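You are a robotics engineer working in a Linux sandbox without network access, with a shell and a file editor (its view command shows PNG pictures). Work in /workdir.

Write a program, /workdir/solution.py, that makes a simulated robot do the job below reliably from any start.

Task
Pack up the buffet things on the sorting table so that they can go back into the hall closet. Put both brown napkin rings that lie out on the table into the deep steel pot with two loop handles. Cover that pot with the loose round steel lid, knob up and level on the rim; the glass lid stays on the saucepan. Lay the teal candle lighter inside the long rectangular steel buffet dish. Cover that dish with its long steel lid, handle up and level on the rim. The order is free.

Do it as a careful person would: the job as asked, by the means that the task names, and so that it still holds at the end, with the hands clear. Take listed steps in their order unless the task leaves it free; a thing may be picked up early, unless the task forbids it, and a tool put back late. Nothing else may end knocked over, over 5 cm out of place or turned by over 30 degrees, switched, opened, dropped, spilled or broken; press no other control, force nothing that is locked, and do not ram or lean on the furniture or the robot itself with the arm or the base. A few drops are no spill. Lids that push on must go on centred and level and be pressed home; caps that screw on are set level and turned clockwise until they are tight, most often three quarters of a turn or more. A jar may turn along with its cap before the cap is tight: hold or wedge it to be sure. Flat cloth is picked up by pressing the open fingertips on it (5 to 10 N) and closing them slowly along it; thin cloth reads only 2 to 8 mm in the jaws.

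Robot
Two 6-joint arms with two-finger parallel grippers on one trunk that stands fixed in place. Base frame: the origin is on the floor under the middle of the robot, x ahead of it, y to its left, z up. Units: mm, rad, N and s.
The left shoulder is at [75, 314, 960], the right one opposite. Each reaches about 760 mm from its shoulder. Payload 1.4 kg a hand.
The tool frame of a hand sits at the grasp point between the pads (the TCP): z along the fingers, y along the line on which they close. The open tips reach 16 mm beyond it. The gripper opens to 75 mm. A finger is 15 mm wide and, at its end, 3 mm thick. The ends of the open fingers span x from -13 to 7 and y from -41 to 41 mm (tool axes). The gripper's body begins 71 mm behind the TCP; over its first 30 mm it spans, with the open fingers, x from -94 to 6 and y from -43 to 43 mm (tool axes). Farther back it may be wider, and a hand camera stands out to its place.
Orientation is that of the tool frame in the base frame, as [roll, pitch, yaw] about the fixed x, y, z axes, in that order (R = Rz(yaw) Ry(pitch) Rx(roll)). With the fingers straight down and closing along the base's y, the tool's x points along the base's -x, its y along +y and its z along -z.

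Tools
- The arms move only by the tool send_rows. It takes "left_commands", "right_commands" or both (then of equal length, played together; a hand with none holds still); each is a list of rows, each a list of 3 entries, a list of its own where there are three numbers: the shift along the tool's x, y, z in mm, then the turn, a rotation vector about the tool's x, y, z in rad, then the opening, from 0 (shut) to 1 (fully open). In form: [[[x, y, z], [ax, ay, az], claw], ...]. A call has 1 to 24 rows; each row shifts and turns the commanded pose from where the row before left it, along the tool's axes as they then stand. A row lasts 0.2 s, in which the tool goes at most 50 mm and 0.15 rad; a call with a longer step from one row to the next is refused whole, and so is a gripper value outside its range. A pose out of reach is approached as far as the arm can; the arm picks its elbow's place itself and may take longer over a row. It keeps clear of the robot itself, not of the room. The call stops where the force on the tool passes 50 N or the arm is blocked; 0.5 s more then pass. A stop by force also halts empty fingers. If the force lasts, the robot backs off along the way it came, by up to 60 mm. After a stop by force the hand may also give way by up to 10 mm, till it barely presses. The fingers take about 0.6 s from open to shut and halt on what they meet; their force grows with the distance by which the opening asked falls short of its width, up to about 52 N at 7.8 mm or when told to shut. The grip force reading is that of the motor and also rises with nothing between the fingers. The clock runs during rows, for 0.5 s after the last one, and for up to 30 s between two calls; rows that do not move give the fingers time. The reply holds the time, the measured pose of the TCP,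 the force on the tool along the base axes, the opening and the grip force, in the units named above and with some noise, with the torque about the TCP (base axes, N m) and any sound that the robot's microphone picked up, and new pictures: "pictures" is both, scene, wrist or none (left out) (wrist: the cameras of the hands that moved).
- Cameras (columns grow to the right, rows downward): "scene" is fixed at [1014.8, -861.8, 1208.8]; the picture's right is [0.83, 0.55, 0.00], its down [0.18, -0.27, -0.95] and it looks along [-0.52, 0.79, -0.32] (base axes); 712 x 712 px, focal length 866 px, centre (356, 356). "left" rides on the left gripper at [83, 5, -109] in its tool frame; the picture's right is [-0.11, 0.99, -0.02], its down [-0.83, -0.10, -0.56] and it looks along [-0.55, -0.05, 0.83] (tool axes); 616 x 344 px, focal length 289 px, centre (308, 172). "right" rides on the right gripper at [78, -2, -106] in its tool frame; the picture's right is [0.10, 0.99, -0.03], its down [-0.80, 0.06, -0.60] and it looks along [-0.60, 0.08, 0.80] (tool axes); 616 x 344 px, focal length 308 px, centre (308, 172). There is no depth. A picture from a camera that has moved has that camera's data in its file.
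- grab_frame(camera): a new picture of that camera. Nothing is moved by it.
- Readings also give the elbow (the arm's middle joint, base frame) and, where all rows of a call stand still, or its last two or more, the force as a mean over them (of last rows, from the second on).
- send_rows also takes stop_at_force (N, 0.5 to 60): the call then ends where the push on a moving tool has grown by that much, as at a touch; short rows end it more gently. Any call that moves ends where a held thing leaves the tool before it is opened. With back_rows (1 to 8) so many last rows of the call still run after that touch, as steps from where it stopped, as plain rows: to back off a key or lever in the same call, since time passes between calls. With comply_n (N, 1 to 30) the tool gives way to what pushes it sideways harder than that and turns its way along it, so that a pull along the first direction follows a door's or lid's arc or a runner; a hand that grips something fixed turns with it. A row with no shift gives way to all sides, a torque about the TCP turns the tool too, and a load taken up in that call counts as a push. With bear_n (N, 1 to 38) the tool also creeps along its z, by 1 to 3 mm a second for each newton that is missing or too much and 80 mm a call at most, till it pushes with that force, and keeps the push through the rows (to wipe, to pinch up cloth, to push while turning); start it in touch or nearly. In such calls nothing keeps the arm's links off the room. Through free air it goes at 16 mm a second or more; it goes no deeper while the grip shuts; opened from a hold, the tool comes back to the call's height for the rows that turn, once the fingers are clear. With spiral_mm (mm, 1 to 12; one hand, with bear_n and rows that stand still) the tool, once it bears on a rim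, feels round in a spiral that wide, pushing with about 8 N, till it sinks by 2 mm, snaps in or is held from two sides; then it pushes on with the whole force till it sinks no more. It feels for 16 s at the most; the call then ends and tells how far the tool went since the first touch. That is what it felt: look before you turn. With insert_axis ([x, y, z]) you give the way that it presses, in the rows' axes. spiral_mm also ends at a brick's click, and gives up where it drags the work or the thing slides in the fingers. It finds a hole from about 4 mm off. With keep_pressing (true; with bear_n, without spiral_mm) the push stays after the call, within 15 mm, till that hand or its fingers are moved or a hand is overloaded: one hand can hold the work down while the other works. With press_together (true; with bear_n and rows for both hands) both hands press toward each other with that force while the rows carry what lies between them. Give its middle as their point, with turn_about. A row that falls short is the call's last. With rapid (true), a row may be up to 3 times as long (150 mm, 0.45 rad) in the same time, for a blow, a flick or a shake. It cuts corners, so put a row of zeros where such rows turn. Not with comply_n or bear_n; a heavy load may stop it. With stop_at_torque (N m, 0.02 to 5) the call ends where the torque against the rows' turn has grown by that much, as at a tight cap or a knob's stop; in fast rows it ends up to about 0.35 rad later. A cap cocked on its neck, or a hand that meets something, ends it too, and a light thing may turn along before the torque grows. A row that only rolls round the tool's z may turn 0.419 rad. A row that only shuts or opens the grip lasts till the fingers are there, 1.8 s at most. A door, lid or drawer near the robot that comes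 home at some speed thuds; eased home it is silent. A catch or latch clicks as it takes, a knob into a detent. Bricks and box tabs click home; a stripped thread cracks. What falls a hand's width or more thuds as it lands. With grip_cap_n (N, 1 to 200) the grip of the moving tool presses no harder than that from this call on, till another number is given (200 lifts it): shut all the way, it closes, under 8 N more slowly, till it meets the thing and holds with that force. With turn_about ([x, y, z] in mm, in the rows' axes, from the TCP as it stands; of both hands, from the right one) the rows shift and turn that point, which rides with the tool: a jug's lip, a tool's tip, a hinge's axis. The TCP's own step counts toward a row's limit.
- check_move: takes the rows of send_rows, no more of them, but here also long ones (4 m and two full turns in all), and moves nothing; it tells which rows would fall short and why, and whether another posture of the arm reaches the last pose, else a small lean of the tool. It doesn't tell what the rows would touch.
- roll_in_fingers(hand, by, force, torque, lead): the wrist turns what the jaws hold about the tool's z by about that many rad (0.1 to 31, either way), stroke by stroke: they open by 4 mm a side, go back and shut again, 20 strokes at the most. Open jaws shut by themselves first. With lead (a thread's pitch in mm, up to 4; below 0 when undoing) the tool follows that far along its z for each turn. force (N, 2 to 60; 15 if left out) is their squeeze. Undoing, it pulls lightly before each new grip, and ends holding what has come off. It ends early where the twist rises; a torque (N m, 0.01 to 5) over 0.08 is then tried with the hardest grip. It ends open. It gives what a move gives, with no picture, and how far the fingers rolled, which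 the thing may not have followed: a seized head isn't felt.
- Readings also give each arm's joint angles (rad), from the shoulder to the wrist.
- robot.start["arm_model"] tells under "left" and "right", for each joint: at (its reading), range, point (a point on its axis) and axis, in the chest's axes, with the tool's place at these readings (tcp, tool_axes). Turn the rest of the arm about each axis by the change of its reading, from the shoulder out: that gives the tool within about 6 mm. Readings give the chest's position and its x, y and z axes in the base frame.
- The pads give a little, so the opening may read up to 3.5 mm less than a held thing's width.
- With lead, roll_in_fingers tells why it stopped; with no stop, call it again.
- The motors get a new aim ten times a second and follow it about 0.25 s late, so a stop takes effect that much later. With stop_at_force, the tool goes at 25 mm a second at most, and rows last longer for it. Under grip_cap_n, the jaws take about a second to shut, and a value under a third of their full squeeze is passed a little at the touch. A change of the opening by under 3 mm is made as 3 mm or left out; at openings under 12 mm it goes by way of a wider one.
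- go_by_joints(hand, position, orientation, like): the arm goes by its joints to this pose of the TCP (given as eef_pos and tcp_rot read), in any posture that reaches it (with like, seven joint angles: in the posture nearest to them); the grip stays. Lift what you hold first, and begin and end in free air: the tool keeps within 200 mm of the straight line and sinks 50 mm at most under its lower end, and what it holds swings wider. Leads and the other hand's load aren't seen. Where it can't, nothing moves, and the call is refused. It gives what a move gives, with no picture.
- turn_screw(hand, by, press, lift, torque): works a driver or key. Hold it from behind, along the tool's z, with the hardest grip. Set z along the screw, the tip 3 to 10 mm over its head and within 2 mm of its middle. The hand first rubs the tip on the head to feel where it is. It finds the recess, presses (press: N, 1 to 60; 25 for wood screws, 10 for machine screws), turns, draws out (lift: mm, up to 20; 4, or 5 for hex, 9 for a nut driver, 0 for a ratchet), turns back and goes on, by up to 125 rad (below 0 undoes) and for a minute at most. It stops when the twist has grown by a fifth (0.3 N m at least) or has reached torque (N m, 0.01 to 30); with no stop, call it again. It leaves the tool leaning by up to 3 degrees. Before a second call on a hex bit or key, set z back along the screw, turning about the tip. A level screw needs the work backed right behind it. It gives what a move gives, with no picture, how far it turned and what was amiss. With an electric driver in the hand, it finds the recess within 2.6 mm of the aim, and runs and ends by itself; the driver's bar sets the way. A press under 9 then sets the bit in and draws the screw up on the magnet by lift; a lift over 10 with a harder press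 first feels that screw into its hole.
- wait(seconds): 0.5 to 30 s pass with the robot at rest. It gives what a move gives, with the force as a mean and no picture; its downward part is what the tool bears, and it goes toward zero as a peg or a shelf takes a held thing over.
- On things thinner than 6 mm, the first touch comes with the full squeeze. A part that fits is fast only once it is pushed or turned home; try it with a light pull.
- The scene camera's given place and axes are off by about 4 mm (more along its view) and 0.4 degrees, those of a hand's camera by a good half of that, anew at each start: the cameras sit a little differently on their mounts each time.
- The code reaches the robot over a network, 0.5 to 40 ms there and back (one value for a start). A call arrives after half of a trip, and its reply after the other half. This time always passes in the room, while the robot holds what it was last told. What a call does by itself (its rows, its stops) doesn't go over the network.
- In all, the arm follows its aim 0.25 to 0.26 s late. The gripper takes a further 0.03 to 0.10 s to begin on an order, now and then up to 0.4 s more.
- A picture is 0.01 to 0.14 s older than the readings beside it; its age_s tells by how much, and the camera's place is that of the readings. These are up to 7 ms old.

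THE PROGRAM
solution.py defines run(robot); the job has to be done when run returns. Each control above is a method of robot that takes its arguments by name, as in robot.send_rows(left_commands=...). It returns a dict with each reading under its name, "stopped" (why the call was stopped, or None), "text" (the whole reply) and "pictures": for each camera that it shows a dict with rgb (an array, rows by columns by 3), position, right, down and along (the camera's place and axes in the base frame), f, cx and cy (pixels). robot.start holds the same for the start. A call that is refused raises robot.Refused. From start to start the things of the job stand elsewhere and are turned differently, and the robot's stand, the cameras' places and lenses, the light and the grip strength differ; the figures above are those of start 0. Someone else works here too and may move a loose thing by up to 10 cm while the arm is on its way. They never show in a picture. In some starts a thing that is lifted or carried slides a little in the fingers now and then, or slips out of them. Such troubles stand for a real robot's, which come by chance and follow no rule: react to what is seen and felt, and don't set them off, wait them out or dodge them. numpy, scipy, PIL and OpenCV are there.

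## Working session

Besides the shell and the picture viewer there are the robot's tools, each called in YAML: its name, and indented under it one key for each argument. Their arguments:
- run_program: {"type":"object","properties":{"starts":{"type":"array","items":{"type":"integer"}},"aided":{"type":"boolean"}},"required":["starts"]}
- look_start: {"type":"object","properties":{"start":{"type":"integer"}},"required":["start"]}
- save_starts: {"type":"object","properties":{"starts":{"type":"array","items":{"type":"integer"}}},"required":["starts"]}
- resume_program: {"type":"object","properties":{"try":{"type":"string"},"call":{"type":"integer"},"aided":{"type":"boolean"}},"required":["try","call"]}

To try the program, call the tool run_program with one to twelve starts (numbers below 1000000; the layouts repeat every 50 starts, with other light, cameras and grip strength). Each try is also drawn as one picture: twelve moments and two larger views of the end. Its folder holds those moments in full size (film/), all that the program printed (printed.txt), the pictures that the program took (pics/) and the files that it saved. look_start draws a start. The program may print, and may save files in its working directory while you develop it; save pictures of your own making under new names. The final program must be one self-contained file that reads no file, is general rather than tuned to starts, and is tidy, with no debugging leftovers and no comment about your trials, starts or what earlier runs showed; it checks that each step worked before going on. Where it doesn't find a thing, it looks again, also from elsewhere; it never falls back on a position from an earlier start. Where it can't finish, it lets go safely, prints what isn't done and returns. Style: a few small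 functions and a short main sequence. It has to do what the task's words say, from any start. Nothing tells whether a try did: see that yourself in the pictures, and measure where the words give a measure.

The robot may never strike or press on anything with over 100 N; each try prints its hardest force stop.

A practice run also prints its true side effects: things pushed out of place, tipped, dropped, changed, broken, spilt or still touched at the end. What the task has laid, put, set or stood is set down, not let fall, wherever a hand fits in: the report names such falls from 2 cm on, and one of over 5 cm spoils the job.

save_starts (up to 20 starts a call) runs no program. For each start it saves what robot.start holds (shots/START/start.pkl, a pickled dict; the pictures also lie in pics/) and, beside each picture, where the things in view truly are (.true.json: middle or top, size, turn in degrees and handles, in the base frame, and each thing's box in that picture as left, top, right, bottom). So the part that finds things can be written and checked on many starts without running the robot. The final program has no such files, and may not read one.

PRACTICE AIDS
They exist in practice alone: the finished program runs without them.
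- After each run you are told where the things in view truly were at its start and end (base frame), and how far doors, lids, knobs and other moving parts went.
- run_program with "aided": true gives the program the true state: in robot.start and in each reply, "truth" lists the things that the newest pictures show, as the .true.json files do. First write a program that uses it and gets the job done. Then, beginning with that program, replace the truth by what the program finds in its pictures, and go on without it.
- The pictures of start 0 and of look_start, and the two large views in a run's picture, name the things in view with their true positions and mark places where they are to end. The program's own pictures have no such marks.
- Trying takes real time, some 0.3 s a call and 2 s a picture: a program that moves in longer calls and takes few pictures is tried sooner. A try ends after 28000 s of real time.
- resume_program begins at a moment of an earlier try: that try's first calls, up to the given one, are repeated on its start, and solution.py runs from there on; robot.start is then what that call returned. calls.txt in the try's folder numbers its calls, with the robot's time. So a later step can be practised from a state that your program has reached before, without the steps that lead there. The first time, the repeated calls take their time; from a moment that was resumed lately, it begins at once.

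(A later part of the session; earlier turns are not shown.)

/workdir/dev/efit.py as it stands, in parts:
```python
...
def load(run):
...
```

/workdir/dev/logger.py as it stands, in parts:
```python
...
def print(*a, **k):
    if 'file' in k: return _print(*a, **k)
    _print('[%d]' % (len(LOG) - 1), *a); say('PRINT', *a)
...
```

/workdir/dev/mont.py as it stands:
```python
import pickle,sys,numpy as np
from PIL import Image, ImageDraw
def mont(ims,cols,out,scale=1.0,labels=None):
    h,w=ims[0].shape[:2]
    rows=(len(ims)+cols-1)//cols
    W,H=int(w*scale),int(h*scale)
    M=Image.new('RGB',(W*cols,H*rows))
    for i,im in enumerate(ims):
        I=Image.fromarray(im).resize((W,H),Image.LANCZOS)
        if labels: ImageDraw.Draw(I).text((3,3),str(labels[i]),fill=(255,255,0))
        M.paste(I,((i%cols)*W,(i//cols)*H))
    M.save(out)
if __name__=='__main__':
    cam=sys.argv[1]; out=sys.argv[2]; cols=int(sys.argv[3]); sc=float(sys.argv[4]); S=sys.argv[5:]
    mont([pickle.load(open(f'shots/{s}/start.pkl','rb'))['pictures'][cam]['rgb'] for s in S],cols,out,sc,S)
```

View /workdir/runs/008_start54/film.png

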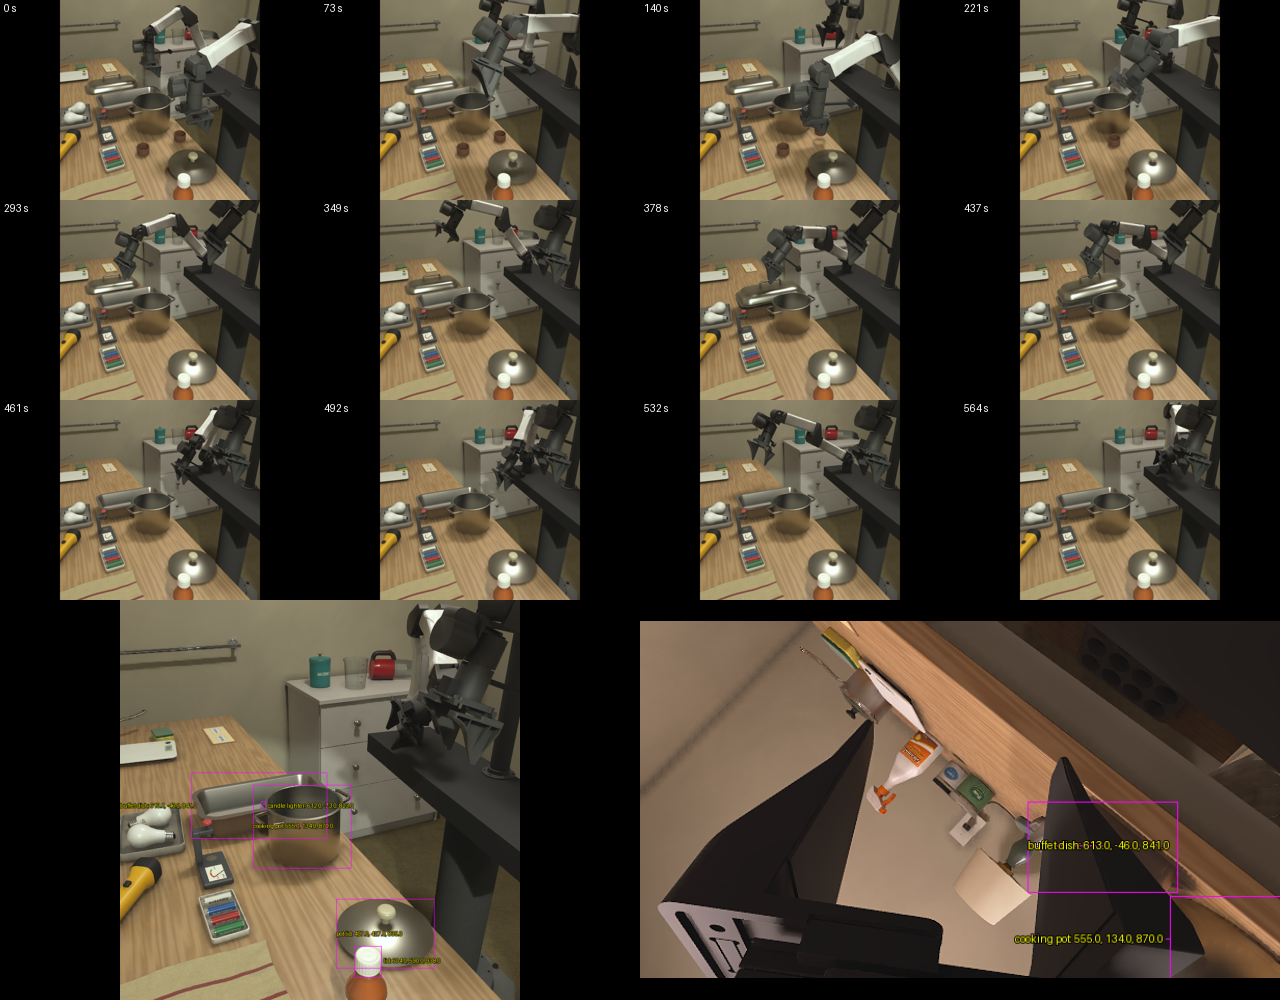

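```bash
cd /workdir && awk '{print substr($0,1,200)}' runs/008_start54/trace.txt | awk -F'[][ ]' '$2>=183 && $2<=275' | grep -v " chk" | head -190
```

```text
[183 316s]    see scene dish like 0.74 surprise 0.1 step [ 0.1  0.1  0.   0.  -0.  -0. ]
[183 316s]    see scene lighter like 0.67 surprise 0.5 step [-1.2 -0.6  1.5 -1.1  0.3  0. ]
[183 316s] LOOK dish True  true-est [ 4.8 -1.3 -2. ] yaw -0.6 tilt 0/0.0
[183 316s] LOOK lighter True  true-est [ 5.7 -1.6 10.8] yaw -0.4 tilt 10/9.9
[183 316s] transfer lighter 8.2
[183 316s] route right 1.1
[184 321s] sent right [624.1, -55.9, 856.3] lag [ 0.8 -1.  -4.5] [-0.2  0.3  0.4 -0.6  0.2  0. ] F [-4.8, -1.0, -1.0] open 7.0 
[184 321s]   miss [-2.  -0.1 -2. ] [ 0.1 -0.3  0.9 -0.3  0.   0.2] of 90
[185 322s] sent right [624.4, -56.1, 842.8] lag [ 2.5 -0.5  1.1] [-0.2  0.2 -0.4 -0.2  0.2 -0.5] F [-2.0, -1.6, 0.3] open 7.0 
[185 322s]   miss [-1.7 -0.3 -5.2] [ 0.1  0.1  0.8 -0.4 -0.1 -0. ] of 8
[186 324s] sent right [628.6, -54.9, 840.3] lag [-0.  -1.2 -5.1] [-0.2 -0.1  1.3 -1.2  0.4 -0.1] F [4.9, 2.2, 1.7] open 7.0 
[186 324s]   miss [2.6 0.9 6.3] [-0.   0.2 -1.7  1.  -0.1 -0.3] of 9
[187 325s] sent right [628.4, -55.4, 841.2] lag [ 0.2 -0.7 -6. ] [-0.1  0.   1.3 -1.4  0.2 -0.2] F [-8.1, -3.4, -0.1] open 21.1 
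[187 325s] route left 0.4
[188 327s] sent left [305.7, 301.5, 1077.1] lag [-0.9  0.7  0.2] [ 0.1  0.1 -0.1  0.3  0.   0. ] F [-0.6, -0.4, -1.8] open 74.7 
[188 327s]   miss [ 1.4  1.9 -2.2] [ 0.1  0.5  0.  -0.1  0.6  0.4] of 206
[189 329s] sent right [630.4, -54.8, 879.5] lag [-1.1 -1.1 -6. ] [-0.1  0.3  0.5 -0.1  0.3 -0.1] F [-14.1, -5.2, -0.3] open 21.1 
[189 329s]   miss [2.6 0.8 4. ] [-0.  -0.4  0.1 -0.7 -0.1 -0.1] of 35
[189 329s] route right 1.0
[190 333s] sent right [306.8, -297.8, 1080.0] lag [-2.9 -0.6 -0.1] [-0.3 -0.7  0.6 -0.   0.3  0.2] F [4.5, 0.2, 4.0] open 21.1 
[190 333s]   miss [-1.1  0.4 -0.8] [ 0.2 -0.3  0.4 -0.1 -0.1  0. ] of 464
[191 335s] sent right [307.0, -297.7, 1079.9] lag [-3.1 -0.7  0. ] [-0.3 -0.8  0.6 -0.   0.3  0.3] F [0.0, -0.4, 0.3] open 74.4 
[191 335s] route right 0.6
[192 340s] sent right [601.8, -147.2, 1074.8] lag [-1.1  1.7 -5.3] [ 0.1 -0.2  1.4 -0.7  0.3  0.2] F [7.0, 1.4, 3.5] open 74.4 
[192 340s]   miss [2.1 0.6 3.7] [-0.   0.5 -1.5  0.6 -0.   0. ] of 656
[193 340s]    see right lighter like 0.75 surprise 1.2 step [ 0.8 -0.1 -4.9 -1.1  0.5  0.6]
[193 340s] LOOK lighter True  true-est [ 8.7 -2.9  0.4] yaw -0.2 tilt 0/0.7
[194 340s] LOOK lighter False  true-est [ 8.7 -2.9  0.4] yaw -0.2 tilt 0/0.7
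[194 340s] placed lighter [72.  10.8  2.2] tilt 0.7 yaw -179.4
[194 340s] route right 0.2
[195 344s] sent right [498.8, -126.2, 1108.2] lag [-3.7 -1.9  4.4] [ 0.2 -0.8  0.3  0.4 -0.5 -0.5] F [5.9, 4.8, 3.9] open 74.4 
[195 344s]   miss [-0.4 -1.1 -4.6] [-0.1 -0.5  1.7 -0.9  0.1  0.1] of 185
[196 344s]    see right dish like 0.70 surprise 10.4 step [ 2.5  5.5  5.4 -0.1  0.1 -0.2]
[196 344s] LOOK dish True  true-est [ 4.1 -1.  -1.4] yaw -0.7 tilt 0/0.0
[197 344s]    see scene dish like 0.68 surprise 0.0 step [ 0.   0.1 -0.   0.  -0.  -0. ]
[197 344s] LOOK dish True  true-est [ 4.1 -0.9 -1.3] yaw -0.7 tilt 0/0.0
[197 344s] route right 0.6
[198 348s] sent right [576.3, -400.0, 1095.9] lag [-0.  -1.7 -0.4] [-0.3 -0.8  1.6 -1.2  0.6  0.5] F [-3.8, 1.8, -2.0] open 74.4 
[198 348s]   miss [-1.4 -0.7 -1.9] [ 0.1  0.8 -1.2  1.3 -0.5 -0.4] of 289
[199 348s]    see right dish lid like 0.83 surprise 2.4 step [ 0.8  5.3 -0.8  0.5  0.  -0.4]
[199 348s] LOOK dish lid True  true-est [ 7.1  2.4 -0.7] yaw -0.2 tilt 0/0.0
[200 348s]    see scene dish lid like 0.70 surprise 1.5 step [-0.8 -0.5  0.3 -0.  -0.2  0. ]
[200 348s] LOOK dish lid True  true-est [ 6.7  2.3 -0.7] yaw -0.2 tilt 0/0.0
[200 348s] placed dish lid [-15.1 319.8  -0.5] tilt 0.0 yaw -1.4
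[200 348s] transfer dish lid 1.9
[200 348s] route left 0.4
[201 352s] sent left [296.7, 147.2, 1096.8] lag [ 0.6 -1.4 -0.2] [-0.3  0.1  0.1 -0.3  0.1 -0.2] F [0.8, 1.4, 0.4] open 74.7 
[201 352s]   miss [-2.3 -1.2  1.8] [-0.  -0.5  0.   0.1 -0.7  0.1] of 207
[201 352s] route right 0.8
[202 356s] sent right [635.9, -371.3, 972.9] lag [ 0.8 -1.8 -8.3] [-0.3  0.5  0.9 -1.1  0.2 -0.4] F [-2.5, -0.1, 1.2] open 41.4 
[202 356s]   miss [-2.8 -1.9  8.3] [-0.2 -1.3  0.7  0.   0.1  0.3] of 495
[204 356s]    see left dish lid like 0.79 surprise 0.5 step [-2.9  0.4  1.2  0.1 -0.   0.1]
[205 356s]    see scene dish lid like 0.71 surprise 1.4 step [-0.5 -0.1  0.3 -0.  -0.2  0.1]
[205 356s] LOOK dish lid True  true-est [ 6.4  2.6 -0.8] yaw -0.2 tilt 0/0.1
[205 356s] route right 0.5
[206 359s] sent right [660.0, -365.3, 907.2] lag [ 0.5 -1.5 -8. ] [-0.3  0.6  0.7 -1.1  0.4 -0.4] F [-6.1, 1.1, -0.4] open 41.4 
[206 359s]   miss [-0.9 -0.3 -0.4] [ 0.  -0.1  0.3 -0.  -0.2 -0. ] of 85
[207 359s]    see right dish lid like 0.62 surprise 2.7 step [-1.7 -1.8  2.   0.4  0.2 -0.2]
[208 359s]    see scene dish lid like 0.69 surprise 1.1 step [-0.3  0.1  0.2 -0.1 -0.2  0.1]
[208 359s] LOOK dish lid True  true-est [ 5.8  1.6 -1. ] yaw -0.2 tilt 0/0.1
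[209 361s] sent right [664.0, -362.4, 902.7] lag [-1.   1.2 -8.8] [ 0.1  0.4  1.  -0.9  0.1 -0.3] F [1.7, -1.1, 1.3] open 41.4 
[209 361s]   miss [1.8 0.7 0.7] [ 0.1  0.2 -0.3 -0.2 -0.2 -0.1] of 6
[210 363s] sent right [662.4, -364.4, 881.4] lag [ -1.7   0.6 -10.2] [-0.1  0.5  1.1 -1.1  0.4  0. ] F [0.8, 0.6, 1.8] open 41.4 
[210 363s]   miss [ 0.1 -1.2  1.7] [-0.1 -0.1 -0.1  0.2 -0.  -0.1] of 23
[212 363s]    see scene dish lid like 0.71 surprise 0.9 step [-0.2  0.   0.2 -0.  -0.2  0. ]
[212 363s] LOOK dish lid True  true-est [ 5.7  1.7 -1. ] yaw -0.3 tilt 0/0.1
[213 365s] sent right [662.9, -364.0, 880.6] lag [-2.2  0.2 -9.4] [-0.1  0.5  1.  -0.7  0.1 -0.1] F [5.3, -0.8, 3.0] open 9.6 
[214 367s] sent right [650.2, -362.8, 893.6] lag [12.5 -1.3 27.2] [-0.  -1.7 -0.8 -2.2  0.1 -0.1] F [-2.0, -0.3, -4.6] open 9.6 
[214 367s]   miss [-12.5   1.3 -21.5] [-0.   1.1  1.   2.  -0.  -0. ] of 35
[215 368s] sent right [660.4, -362.8, 905.6] lag [15.2 -1.5 39.6] [-0.  -2.6 -0.9 -3.1  0.3 -0.1] F [-1.5, 0.5, -6.2] open 9.6 
[215 368s]   miss [-2.1  1.2 -9.6] [ 0.1  0.8  0.1  0.3 -0.1  0. ] of 25
[217 368s]    see left dish like 0.71 surprise 2.6 step [ 1.7  1.9 -1.3  0.2 -0.2 -0. ]
[217 368s]    see left dish lid like 0.66 surprise 1.3 step [ 1.5  2.5 -1.1 -0.5  0.7 -1. ]
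[218 368s]    see scene dish like 0.75 surprise 0.1 step [-0.   0.1 -0.1  0.   0.  -0. ]
[218 368s]    see scene dish lid like 0.67 surprise 4.2 step [-2.4  3.6 -2.8 -0.1  0.5  0.8]
[218 368s] LOOK dish True  true-est [ 4.5 -0.4 -1.4] yaw -0.6 tilt 0/0.0
[218 368s] LOOK dish lid True  true-est [4.7 3.  0.5] yaw -0.4 tilt 0/0.9
[218 368s] transfer dish lid 1.9
[218 368s] route right 1.0
[219 374s] sent right [597.7, -67.6, 994.7] lag [ 7.2  3.9 18.1] [ 0.3 -1.2 -0.  -2.6 -0.9 -0.3] F [-14.9, -7.8, -8.3] open 9.6 
[219 374s]   miss [1.2 1.9 8.7] [-0.  -0.4 -0.9  0.1  0.5 -0.2] of 359
[221 374s]    see left dish like 0.68 surprise 0.1 step [ 0.1 -0.1  0.1 -0.1 -0.  -0. ]
[221 374s]    see left dish lid like 0.57 surprise 11.2 step [0.5 7.2 4.4 0.2 0.3 0.2]
[222 374s]    see scene dish like 0.59 surprise 0.3 step [-0.   0.1  0.  -0.1  0.  -0. ]
[222 374s]    see scene dish lid like 0.48 surprise 2.4 step [ 0.1  1.1 -1.7  0.3 -0.4 -0.1]
[222 374s] LOOK dish True  true-est [ 5.2 -0.  -2.1] yaw -0.6 tilt 0/0.0
[222 374s] LOOK dish lid True  true-est [ 4.1  9.3 -4.4] yaw -0.7 tilt 1/0.3
[222 374s] transfer dish lid 2.2
[222 374s] route right 0.3
[223 378s] sent right [606.5, -34.3, 967.4] lag [ 6.1  4.1 17.8] [ 0.3 -1.7  1.  -2.8 -0.9 -0.5] F [-7.9, -4.4, -5.6] open 9.6 
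[223 378s]   miss [1.3 1.6 0.5] [ 0.1  0.5 -1.   0.2  0.1  0.1] of 49
[225 378s]    see left dish like 0.53 surprise 0.1 step [ 0.1 -0.2  0.   0.   0.  -0. ]
[225 378s]    see left dish lid like 0.44 surprise 12.6 step [ 1.5 -3.9 -5.2 -0.2 -0.3 -0. ]
[226 378s]    see scene dish like 0.59 surprise 0.6 step [-0.1  0.1  0.1 -0.1  0.  -0. ]
[226 378s]    see scene dish lid like 0.63 surprise 15.9 step [ 3.7 -1.  -7.9  0.6 -0.9  0.5]
[226 378s] LOOK dish True  true-est [ 5.  -0.4 -2.1] yaw -0.5 tilt 0/0.0
[226 378s] LOOK dish lid True  true-est [6.  7.1 1.9] yaw -1.2 tilt 1/0.8
[227 380s] sent right [606.5, -38.9, 953.7] lag [ 9.5  1.4 36.8] [-0.1 -3.9  2.1 -4.2 -0.8 -0.4] F [-2.7, -0.9, -4.1] open 9.6 
[227 380s]   miss [ -1.6  -1.5 -10.1] [-0.   1.1 -0.4  0.8 -0.1 -0.1] of 6
[228 381s] sent right [607.9, -38.3, 967.2] lag [ 8.4  3.  33.9] [ 0.  -3.1  1.1 -3.7 -0.6 -0. ] F [9.8, 5.7, -0.4] open 9.6 
[228 381s]   miss [-0.1 -0.8  3.3] [-0.  -0.8  0.9 -0.6 -0.1 -0.1] of 10
[229 383s] sent right [606.4, -36.5, 950.4] lag [10.3  3.6 33.3] [-0.  -2.4 -0.3 -3.  -0.4  0.2] F [-2.8, -2.2, -3.6] open 9.6 
[229 383s]   miss [-1.8  1.1  1. ] [ 0.2 -0.8  1.4 -0.7 -0.1  0. ] of 17
[230 384s] sent right [611.9, -34.6, 956.5] lag [ 4.8  1.7 27.2] [ 0.1 -2.4  0.4 -1.9 -0.5  0.1] F [4.2, 2.2, -2.0] open 41.4 
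[230 384s] route left 0.4
[231 387s] sent left [304.5, 300.4, 1077.0] lag [1.4 1.5 1. ] [ 0.2  0.3 -0.5  0.1  0.2  0.1] F [-2.4, -1.4, -2.9] open 74.7 
[231 387s]   miss [-0.4  1.  -1.7] [-0.1  0.2  0.2  0.1  0.6  0.2] of 229
[232 389s] sent right [614.6, -34.5, 1015.4] lag [-0.2  0.4 -5.7] [ 0.1  4.5 -8.1  4.4 -0.3  0.1] F [-2.5, -2.2, -0.3] open 41.4 
[232 389s]   miss [ 4.2  1.5 25.1] [-0.  -6.   8.  -6.  -0.2 -0.1] of 35
[233 391s] sent right [607.5, -38.0, 976.7] lag [-0.2  2.2  6. ] [  0.2   8.8 -19.    9.4   0.    0.1] F [-1.2, -0.3, -1.2] open 41.4 
[233 391s]   miss [ -3.4  -2.1 -12.9] [-0.  -4.3 10.9 -5.   0.   0.1] of 25
[233 391s] route right 0.9
[234 395s] sent right [334.7, -295.1, 1127.4] lag [-9.9 -2.5  2. ] [-1.  -1.1  0.4  1.4  0.9  0.7] F [0.6, 0.6, -2.1] open 41.4 
[234 395s]   miss [28.2  2.8 45.6] [  1.    8.7 -18.8   7.8  -0.8  -0.7] of 443
[235 396s] sent right [334.7, -295.5, 1127.6] lag [-9.9 -2.1  1.8] [-0.7 -1.2  0.5  1.3  0.6  0.6] F [2.9, 1.6, 2.2] open 74.4 
[235 396s] route right 0.1
[236 398s] sent right [309.4, -297.3, 1083.2] lag [-9.6 -2.5  1.1] [-0.7 -1.7  1.   0.9  0.3  0.5] F [2.1, 0.6, 2.3] open 74.4 
[236 398s]   miss [2.6 0.9 0.8] [ 0.1  0.5 -0.5 -0.1  0.3  0.2] of 56
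[236 398s] route right 0.5
[237 402s] sent right [480.9, -146.8, 1099.9] lag [-4.2 -2.   0.7] [ 0.2 -1.1  1.4 -0.2 -0.3  0.1] F [-4.5, -4.4, -3.2] open 74.4 
[237 402s]   miss [ 1.7 -3.6  1.5] [-0.5  0.5 -1.1  1.  -0.1  0.3] of 548
[238 402s]    see right dish lid like 0.50 surprise 7.0 step [ 5.3  4.3  0.6 -2.6  0.8  1.3]
[238 402s] LOOK dish lid True  true-est [ 6.9  9.2 -3.3] yaw -1.8 tilt 0/3.1
[239 402s]    see scene dish lid like 0.63 surprise 16.7 step [-0.5 -1.9 -6.5  0.4 -0.5  0.1]
[239 402s] LOOK dish lid True  true-est [6.6 7.7 3. ] yaw -1.9 tilt 0/2.7
[239 402s] placed dish lid [ 1.9 -0.6 60. ] tilt 2.7 yaw 1.4
[239 402s] transfer dish lid 2.0
[239 402s] route left 0.4
[240 406s] sent left [298.6, 146.3, 1097.5] lag [ 1.7 -0.9 -0.5] [-0.2  0.3 -0.1 -0.2  0.4 -0.1] F [-0.6, 0.5, 0.8] open 74.7 
[240 406s]   miss [-0.5 -1.4  3.3] [-0.1 -0.4 -0.2 -0.2 -0.2  0.2] of 206
[240 406s] route right 0.9
[241 410s] sent right [584.2, -70.0, 1038.5] lag [-6.5 -5.4 -5. ] [-0.3 -3.9  7.8 -3.2  0.5 -0.5] F [-7.5, -4.3, -4.3] open 41.4 
[241 410s]   miss [ 2.8  1.3 10.5] [ 0.   2.4 -6.5  3.5 -0.2  0.1] of 445
[243 410s]    see left dish lid like 0.49 surprise 2.5 step [-5.1 -4.6  0.5 -0.   0.   0.4]
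[244 410s]    see scene dish lid like 0.66 surprise 1.2 step [-0.3 -0.4 -0.6 -0.  -0.  -0.1]
[244 410s] LOOK dish lid True  true-est [6.  7.2 3.3] yaw -1.7 tilt 0/2.7
[244 410s] route right 0.6
[245 414s] sent right [599.8, -51.0, 965.0] lag [-7.8 -3.4  6.5] [-0.1 -3.7  5.3 -2.2  0.4 -0.8] F [4.4, 3.2, 1.1] open 41.4 
[245 414s]   miss [-5.  -4.3 -5.6] [-0.2 -1.3  3.2 -1.   0.1  0.2] of 126
[246 414s]    see right dish lid like 0.48 surprise 10.8 step [ -1.7 -10.3   5.4  -0.8   0.6   0.3]
[247 414s]    see scene dish lid like 0.60 surprise 0.2 step [-0.1 -0.  -0.2 -0.  -0.  -0.1]
[247 414s] LOOK dish lid True  true-est [5.3 5.3 2.4] yaw -1.7 tilt 0/2.7
[248 416s] sent right [605.2, -35.9, 974.5] lag [-8.  -1.7 -5.3] [ 0.1 -2.3  4.9 -1.8  0.3 -0.6] F [-7.9, -3.8, -3.0] open 41.4 
[248 416s]   miss [1.1 3.1 5.9] [ 0.2 -0.3 -0.3 -0.4  0.1 -0.2] of 14
[249 418s] sent right [601.7, -41.4, 963.3] lag [-7.2 -5.1 -5.3] [-0.2 -2.3  4.9 -1.7  0.2 -0.1] F [2.9, 1.5, 1.7] open 41.4 
[249 418s]   miss [-2.8 -2.4 -4.9] [-0.1  0.   0.6  0.5  0.1 -0.1] of 7
[250 419s] sent right [607.3, -37.4, 971.5] lag [-7.5 -3.4 -3.2] [ 0.  -2.7  5.4 -2.2 -0.1 -0.2] F [-0.1, -0.7, 0.1] open 41.4 
[250 419s]   miss [3.1 1.8 3.3] [ 0.   0.4 -1.1 -0.1  0.1  0.3] of 6
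[251 421s] sent right [601.7, -40.5, 940.5] lag [-7.3 -3.9  8.6] [-0.  -3.3  4.2 -1.5 -0.2 -0.7] F [8.1, 4.1, 1.2] open 41.4 
[251 421s]   miss [-3.3 -0.8 -4.8] [ 0.1 -0.6  1.8 -0.8 -0.1 -0.2] of 26
[252 422s] sent right [605.5, -40.0, 950.8] lag [-6.9 -5.  -4.4] [-0.2 -1.8  3.7 -1.   0.  -0.3] F [-7.4, -3.2, -2.4] open 41.4 
[252 422s]   miss [ 0.7 -0.   5.5] [-0.  -0.4 -0.2  0.1 -0.  -0.1] of 6
[253 423s] sent right [606.2, -40.1, 945.7] lag [-9.3 -4.8 -7.1] [-0.1 -2.   4.4 -1.1  0.2 -0.2] F [-6.5, -2.8, -1.6] open 41.4 
[253 423s]   miss [ 1.3 -0.1  0.5] [-0.   0.2 -0.3 -0.  -0.   0.2] of 6
[255 423s]    see scene dish lid like 0.62 surprise 0.2 step [-0.1 -0.  -0.1  0.1 -0.  -0.1]
[255 423s] LOOK dish lid True  true-est [5.2 5.3 2.5] yaw -1.7 tilt 0/2.7
[256 425s] sent right [605.6, -40.2, 944.6] lag [-8.7 -4.7 -6. ] [-0.  -2.1  4.6 -1.4 -0.  -0.1] F [-0.7, 0.0, 1.0] open 9.6 
[257 427s] sent right [598.0, -44.0, 957.5] lag [ 0.4 -0.1 18.5] [-0.1 -4.   4.6 -3.8  0.1 -0.1] F [3.2, 1.5, -3.0] open 9.2 
[257 427s]   miss [ -7.3  -2.6 -20.5] [ 0.1  1.9 -0.5  2.5 -0.  -0.1] of 35
[258 429s] sent right [603.1, -42.2, 966.8] lag [ 1.6 -1.2 38.4] [-0.1 -6.3  5.7 -5.3 -0.2 -0.2] F [6.6, 4.3, -2.2] open 9.2 
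[258 429s]   miss [ -2.1  -0.7 -11.4] [-0.1  1.2 -0.4  1.   0.4  0.1] of 22
[260 429s]    see left dish like 0.72 surprise 5.1 step [ 2.5  2.3 -0.5  0.  -0.  -0.2]
[260 429s]    see left dish lid like 0.63 surprise 11.4 step [-0.6 -4.1 -3.8  2.1  4.7 -2.2]
[261 429s]    see scene dish like 0.64 surprise 0.7 step [-0.1  0.1  0.2 -0.1  0.  -0. ]
[261 429s]    see scene dish lid like 0.42 surprise 4.1 step [-1.   1.3 -4.1 -0.  -1.   0.2]
[261 429s] LOOK dish True  true-est [ 3.8 -0.  -2.1] yaw -0.6 tilt 0/0.0
[261 429s] LOOK dish lid True  true-est [ 7.5 -1.5  2.4] yaw 1.3 tilt 1/3.2
[261 429s] transfer dish lid 13.6
[261 429s] route right 0.8
[262 433s] sent right [605.8, -67.0, 1006.7] lag [-1.4  0.7 21.4] [ 0.1 -5.   6.  -4.5 -0.2 -0.8] F [-10.2, -5.0, -8.2] open 9.2 
[262 433s]   miss [2.4 1.7 9.8] [ 0.2 -0.3 -1.  -0.2 -0.5 -0.1] of 192
[263 433s]    see right dish lid like 0.47 surprise 5.9 step [-1.4  4.1 -0.6  0.  -0.   0.3]
[264 433s]    see left dish like 0.70 surprise 2.9 step [ 1.2  1.2 -0.2  0.  -0.  -0.1]
[264 433s]    see left dish lid like 0.24 surprise 2.4 step [ 1.   1.9 -0.5 -0.   0.2 -0.2]
[265 433s]    see scene dish like 0.64 surprise 0.4 step [-0.1 -0.  -0.  -0.1  0.  -0. ]
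[265 433s]    see scene dish lid like 0.37 surprise 1.2 step [ 0.   0.2 -2.3 -0.1 -0.5 -0.2]
[265 433s] LOOK dish True  true-est [ 4.1  0.2 -2. ] yaw -0.6 tilt 0/0.0
[265 433s] LOOK dish lid True  true-est [ 5.4 -3.4  4.9] yaw 0.7 tilt 1/4.1
[265 433s] transfer dish lid 13.4
[265 433s] route right 0.2
[266 436s] sent right [600.8, -62.7, 983.4] lag [ 7.6 15.4 11.6] [ 1.1  3.4 -7.7  0.9 -0.5 -1.4] F [-7.3, -3.4, -6.6] open 9.2 
[266 436s]   miss [ -4.9 -12.7  12.3] [-1.  -8.4 13.6 -5.4  0.3  0.6] of 72
[268 436s]    see left dish like 0.73 surprise 0.6 step [ 0.3  0.4  0.  -0.1  0.  -0.1]
[268 436s]    see left dish lid like 0.37 surprise 2.2 step [ 1.9  1.7 -1.6  0.1 -0.1  0.1]
[269 436s]    see scene dish like 0.73 surprise 0.3 step [-0.1  0.1 -0.  -0.1  0.  -0. ]
[269 436s]    see scene dish lid like 0.37 surprise 2.7 step [ 2.  -0.2 -3.1  0.1 -1.2  0.1]
[269 436s] LOOK dish True  true-est [ 4.1  0.2 -2. ] yaw -0.5 tilt 0/0.1
[269 436s] LOOK dish lid False  true-est [ 6.1 -2.5  2.6] yaw 0.7 tilt 5/0.1
[270 439s] sent right [605.4, -48.6, 960.4] lag [ 7.3 14.1 12.1] [  1.   10.  -21.5   7.9  -0.6  -1.3] F [4.4, 1.6, -1.7] open 9.2 
[270 439s]   miss [-3.9 -0.4 -2.5] [ 0.1 -6.7 13.8 -7.   0.1 -0.1] of 26
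```

```bash
cd /workdir && python -c "
import pickle
LOG,EV=pickle.load(open('runs/008_start54/log.pkl','rb'))
for k in (214,215,219,223,227,228,229,230,232,233,234,241,245,266,270,271,272):
    n,kw,r=LOG[k]; print(k,r.get('right_joint angles'),r['right_eef_pos'], [l for l in r['text'].split('\n') if not l.startswith(('left_','right_','chest','time'))][:3])
print(LOG[233][2]['text'][:1500]); print(LOG[233][2].keys())
"; awk '{print substr($0,1,200)}' runs/008_start54/trace.txt | awk -F'[][ ]' '$2>=271 && $2<=290' | grep -v " chk" | head -40
```

```text
214 [-0.138, 0.897, 0.0, 0.979, 0.592, 1.421, -0.136] [650.2, -362.8, 893.6] ["right joints allow a turn about the tool's z of: [2.269, -1.92]"]
215 [-0.134, 0.894, 0.0, 0.962, 0.564, 1.424, -0.136] [660.4, -362.8, 905.6] ["right joints allow a turn about the tool's z of: [2.094, -1.92]"]
219 [0.449, 0.867, 0.0, 0.649, 0.92, 1.789, 0.293] [597.7, -67.6, 994.7] ["right joints allow a turn about the tool's z of: [1.745, -2.269]"]
223 [0.499, 1.021, 0.0, 0.471, 0.946, 1.824, 0.328] [606.5, -34.3, 967.4] ["right joints allow a turn about the tool's z of: [1.745, -0.349]"]
227 [0.492, 0.993, 0.0, 0.576, 0.887, 1.831, 0.337] [606.5, -38.9, 953.7] ["right joints allow a turn about the tool's z of: [1.745, -2.443]"]
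228 [0.492, 0.962, 0.0, 0.595, 0.866, 1.829, 0.337] [607.9, -38.3, 967.2] ["right joints allow a turn about the tool's z of: [1.745, -2.443]"]
229 [0.496, 0.942, 0.0, 0.696, 0.791, 1.829, 0.333] [606.4, -36.5, 950.4] ["right joints allow a turn about the tool's z of: [1.745, -2.443]"]
230 [0.496, 0.941, 0.0, 0.689, 0.77, 1.829, 0.332] [611.9, -34.6, 956.5] ["right joints allow a turn about the tool's z of: [1.745, -2.443]"]
232 [0.494, 1.012, 0.0, 0.346, 0.976, 1.829, 0.33] [614.6, -34.5, 1015.4] ["right joints allow a turn about the tool's z of: [1.745, 0.0]"]
233 [0.494, 1.035, 0.0, 0.41, 0.986, 1.827, 0.326] [607.5, -38.0, 976.7] ["right joints allow a turn about the tool's z of: [1.745, -0.175]"]
234 [0.021, -0.028, 0.0, 1.241, 1.525, 1.588, 0.049] [334.7, -295.1, 1127.4] ['right hand out of reach, approached as far as the arm can: row 16 (row 16: joint 4 at its end (1 is at the shoulder); short by 8.0 mm and 0.017 rad)', "right joints allow a turn about the tool's z of: [2.094, -2.269]"]
241 [0.483, 0.833, 0.0, 0.55, 1.019, 1.824, 0.044] [584.2, -70.0, 1038.5] ["right joints allow a turn about the tool's z of: [1.92, -2.094]"]
245 [0.463, 0.834, 0.0, 0.841, 0.737, 1.759, 0.305] [599.8, -51.0, 965.0] ["right joints allow a turn about the tool's z of: [1.745, -2.443]"]
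266 [0.435, 0.988, 0.0, 0.447, 1.04, 1.717, 0.286] [600.8, -62.7, 983.4] ["right hand out of reach, approached as far as the arm can: row 7 (row 7: the arm can't take that pose from this posture; short by 12.0 mm and 0.0 rad)", "right joints allow a turn about the tool's z of: [1.745, 0.0]"]
270 [0.452, 1.033, 0.0, 0.45, 0.995, 1.721, 0.298] [605.4, -48.6, 960.4] ["right joints allow a turn about the tool's z of: [1.745, -2.443]"]
271 [0.45, 0.935, 0.0, 0.665, 0.867, 1.724, 0.3] [602.2, -51.6, 955.5] ["right joints allow a turn about the tool's z of: [1.745, -2.443]"]
272 [0.449, 0.705, 0.0, 1.11, 0.649, 1.724, 0.297] [570.7, -68.0, 946.4] ["right joints allow a turn about the tool's z of: [1.745, -2.443]"]
time: 390.8
left_eef_pos: [304.8, 300.9, 1077.1]
left_tcp_rot: [3.136, 0.361, 3.131]
left_contact_force: [-3.4, -0.5, -2.0]
left_ft_torque: [-0.02, -0.03, -0.02]
left_opening: 74.7
left_finger_force: 0.1
left_joint angles: [0.0, -0.195, 0.0, 1.606, 1.37, 1.573, -0.01]
left_elbow: [29.1, 300.0, 1219.1]
right_eef_pos: [607.5, -38.0, 976.7]
right_tcp_rot: [3.105, 0.745, -3.086]
right_contact_force: [-1.2, -0.3, -1.2]
right_ft_torque: [-0.01, 0.03, -0.03]
right_opening: 41.4
right_finger_force: 0.1
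right_joint angles: [0.494, 1.035, 0.0, 0.41, 0.986, 1.827, 0.326]
right_elbow: [277.9, -183.0, 1094.9]
right joints allow a turn about the tool's z of: [1.745, -0.175]
chest position: [0.0, 0.1, 959.8]
chest axes: [[1.0, 0.0, 0.0], [0.0, 1.0, 0.0], [0.0, 0.0, 1.0]]
dict_keys(['stopped', 'text', 'time', 'left_eef_pos', 'left_tcp_rot', 'left_contact_force', 'left_ft_torque', 'left_opening', 'left_finger_force', 'left_joint angles', 'left_elbow', 'right_eef_pos', 'right_tcp_rot', 'right_contact_force', 'right_ft_torque', 'right_opening', 'right_finger_force', 'right_joint angles', 'right_elbow', "right joints allow a turn about the tool's z of", 'chest position', 'chest axes', 'truth', 'pictures'])
[271 440s] sent right [602.2, -51.6, 955.5] lag [ 5.2 10.4 14.2] [  0.7  22.3 -47.5  22.2  -0.5  -1.2] F [-5.1, -2.7, -5.2] open 9.2 
[271 440s]   miss [-7.7 -3.9 -7.1] [  0.  -12.4  26.  -14.2  -0.1  -0. ] of 5
[272 442s] sent right [570.7, -68.0, 946.4] lag [ 4.5 11.2  8.8] [  0.8  47.8 -98.9  48.7  -0.3  -1.3] F [7.8, 3.3, -0.6] open 9.2 
[272 442s]   miss [-40.5 -21.1 -15.8] [ -0.1 -25.6  51.4 -26.5  -0.1   0.2] of 11
[273 444s] sent right [521.9, -89.3, 937.9] lag [-22.3  -1.  -38.4] [   1.1   87.3 -173.1   93.3   -0.2   -0.4] F [2.8, 1.1, 3.8] open 9.2 
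[273 444s]   miss [-92.2 -43.8 -12. ] [ -0.1 -39.5  74.1 -44.5   0.1  -1. ] of 48
[274 446s] sent right [515.7, -94.4, 929.7] lag [-16.1   4.1 -30.2] [   1.2   87.3 -173.9   92.2   -0.1   -0.7] F [0.2, -0.2, 2.9] open 41.4 
[274 446s] route left 0.4
[275 448s] sent left [306.0, 299.4, 1076.5] lag [-2.8  2.3 -3.1] [ 0.6 -0.1  0.7  0.2 -0.1 -0.3] F [0.0, -0.8, 3.3] open 74.7 
[275 448s]   miss [ 1.8 -0.3 -1.9] [-0.3  0.8 -0.2  0.1  0.5  0.4] of 205
[276 450s] sent right [477.2, -115.2, 931.5] lag [-2.5 12.3 -4.6] [   1.4   90.6 -184.9   94.1    0.1   -1.3] F [6.4, 3.4, 0.3] open 41.4 
[276 450s]   miss [-38.8 -20.8 -33. ] [-0.1 -4.4 11.  -1.8 -0.2  0.6] of 35
[277 452s] sent right [457.9, -123.0, 920.2] lag [-1.1 14.4 -4.4] [   1.4  101.3 -206.9  105.     0.4   -1.7] F [3.6, 1.3, 0.5] open 41.4 
[277 452s]   miss [-58.4 -28.7 -44.7] [ -0.1  -9.7  22.1 -11.    0.    0.4] of 55
[278 455s] sent right [397.4, -150.0, 888.5] lag [-2.2 10.8 -7.7] [   1.9  122.3 -250.8  128.7   -1.2   -2. ] F [3.1, 2.9, -0.7] open 41.4 
[278 455s]   miss [-119.5  -55.6  -76.7] [ -0.5 -21.   43.9 -23.6   1.6   0.4] of 79
[278 455s] route right 0.5
[279 457s] sent right [254.8, -248.8, 841.7] lag [-105.9  -49.8 -102.6] [ -15.8  141.3 -323.7  193.6    5.8   11.2] F [-0.3, 1.2, 1.0] open 41.4 
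[279 457s]   miss [ -51.5   46.8 -243.4] [ 17.3 -20.1  72.9 -64.9  -6.9 -12.6] of 265
[280 459s] sent right [254.9, -249.3, 841.7] lag [-106.   -49.3 -102.6] [ -15.4  141.4 -323.7  193.6    5.6   11.1] F [1.7, 2.3, 0.3] open 75.1 
[280 459s] route right 0.6
[281 460s] sent right [254.9, -249.3, 841.7] lag [-210.1  -37.9 -410.4] [ -32.   162.6 -396.7  258.6   12.1   23.3] F [1.0, 1.3, 1.4] open 75.1 
[281 460s]   miss [ -51.4   46.4 -243.5] [ 16.9 -20.2  72.9 -65.   -6.7 -12.5] of 257
[281 460s] route right 0.7
[282 461s] sent right [254.9, -249.3, 841.7] lag [-341.4 -159.6 -592.3] [ -11.9  223.4 -504.3  318.   -15.3   66.5] F [1.6, 1.2, 0.7] open 75.1 
[282 461s]   miss [-214.7 -117.5 -230.2] [-20.1 -60.8 107.6 -59.4  26.8 -42.9] of 403
[283 461s]    see right dish lid like 0.34 surprise 0.5 step [ 0.5 -0.7 -1.1 -0.3  0.8  1.1]
[283 461s] LOOK dish lid False  true-est [-503.9 -350.7 -874. ] yaw 33.5 tilt 148/0.1
[285 461s] route right 0.7
[286 462s] sent right [252.9, -246.0, 840.6] lag [-424.1  -82.3 -395. ] [ -10.1  287.7 -610.7  370.     6.8    9.3] F [1.1, -0.4, 0.9] open 75.1 
[286 462s]   miss [-238.  -187.6 -191.6] [ -1.7 -64.3 106.4 -52.  -21.4  56.5] of 399
[287 462s] route right 0.6
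[288 464s] sent right [245.5, -240.5, 852.6] lag [-322.5  -21.3 -111.7] [ -30.2  311.4 -681.7  428.7   13.6   25.6] F [0.6, -0.6, -0.7] open 75.1 
[288 464s]   miss [ -60.3   54.9 -232.8] [ 19.6 -23.7  71.1 -58.7  -6.8 -15.6] of 262
[288 464s] route left 0.3
[289 466s] sent left [284.0, 194.0, 1081.0] lag [ 1.8 -0.9  0. ] [-0.   0.2 -0.1 -0.3 -0.1 -0.3] F [0.6, 1.0, -0.9] open 74.7 
[289 466s]   miss [-2.3 -0.1  1.3] [ 0.2 -0.7  0.3 -0.1 -0.7 -0.5] of 142
[290 466s] route left 0.2
```

```bash
cd /workdir && python dev/v.py 008_start54 217 218 220 221 222 225 226 238 239
```

```text
(no output)
```

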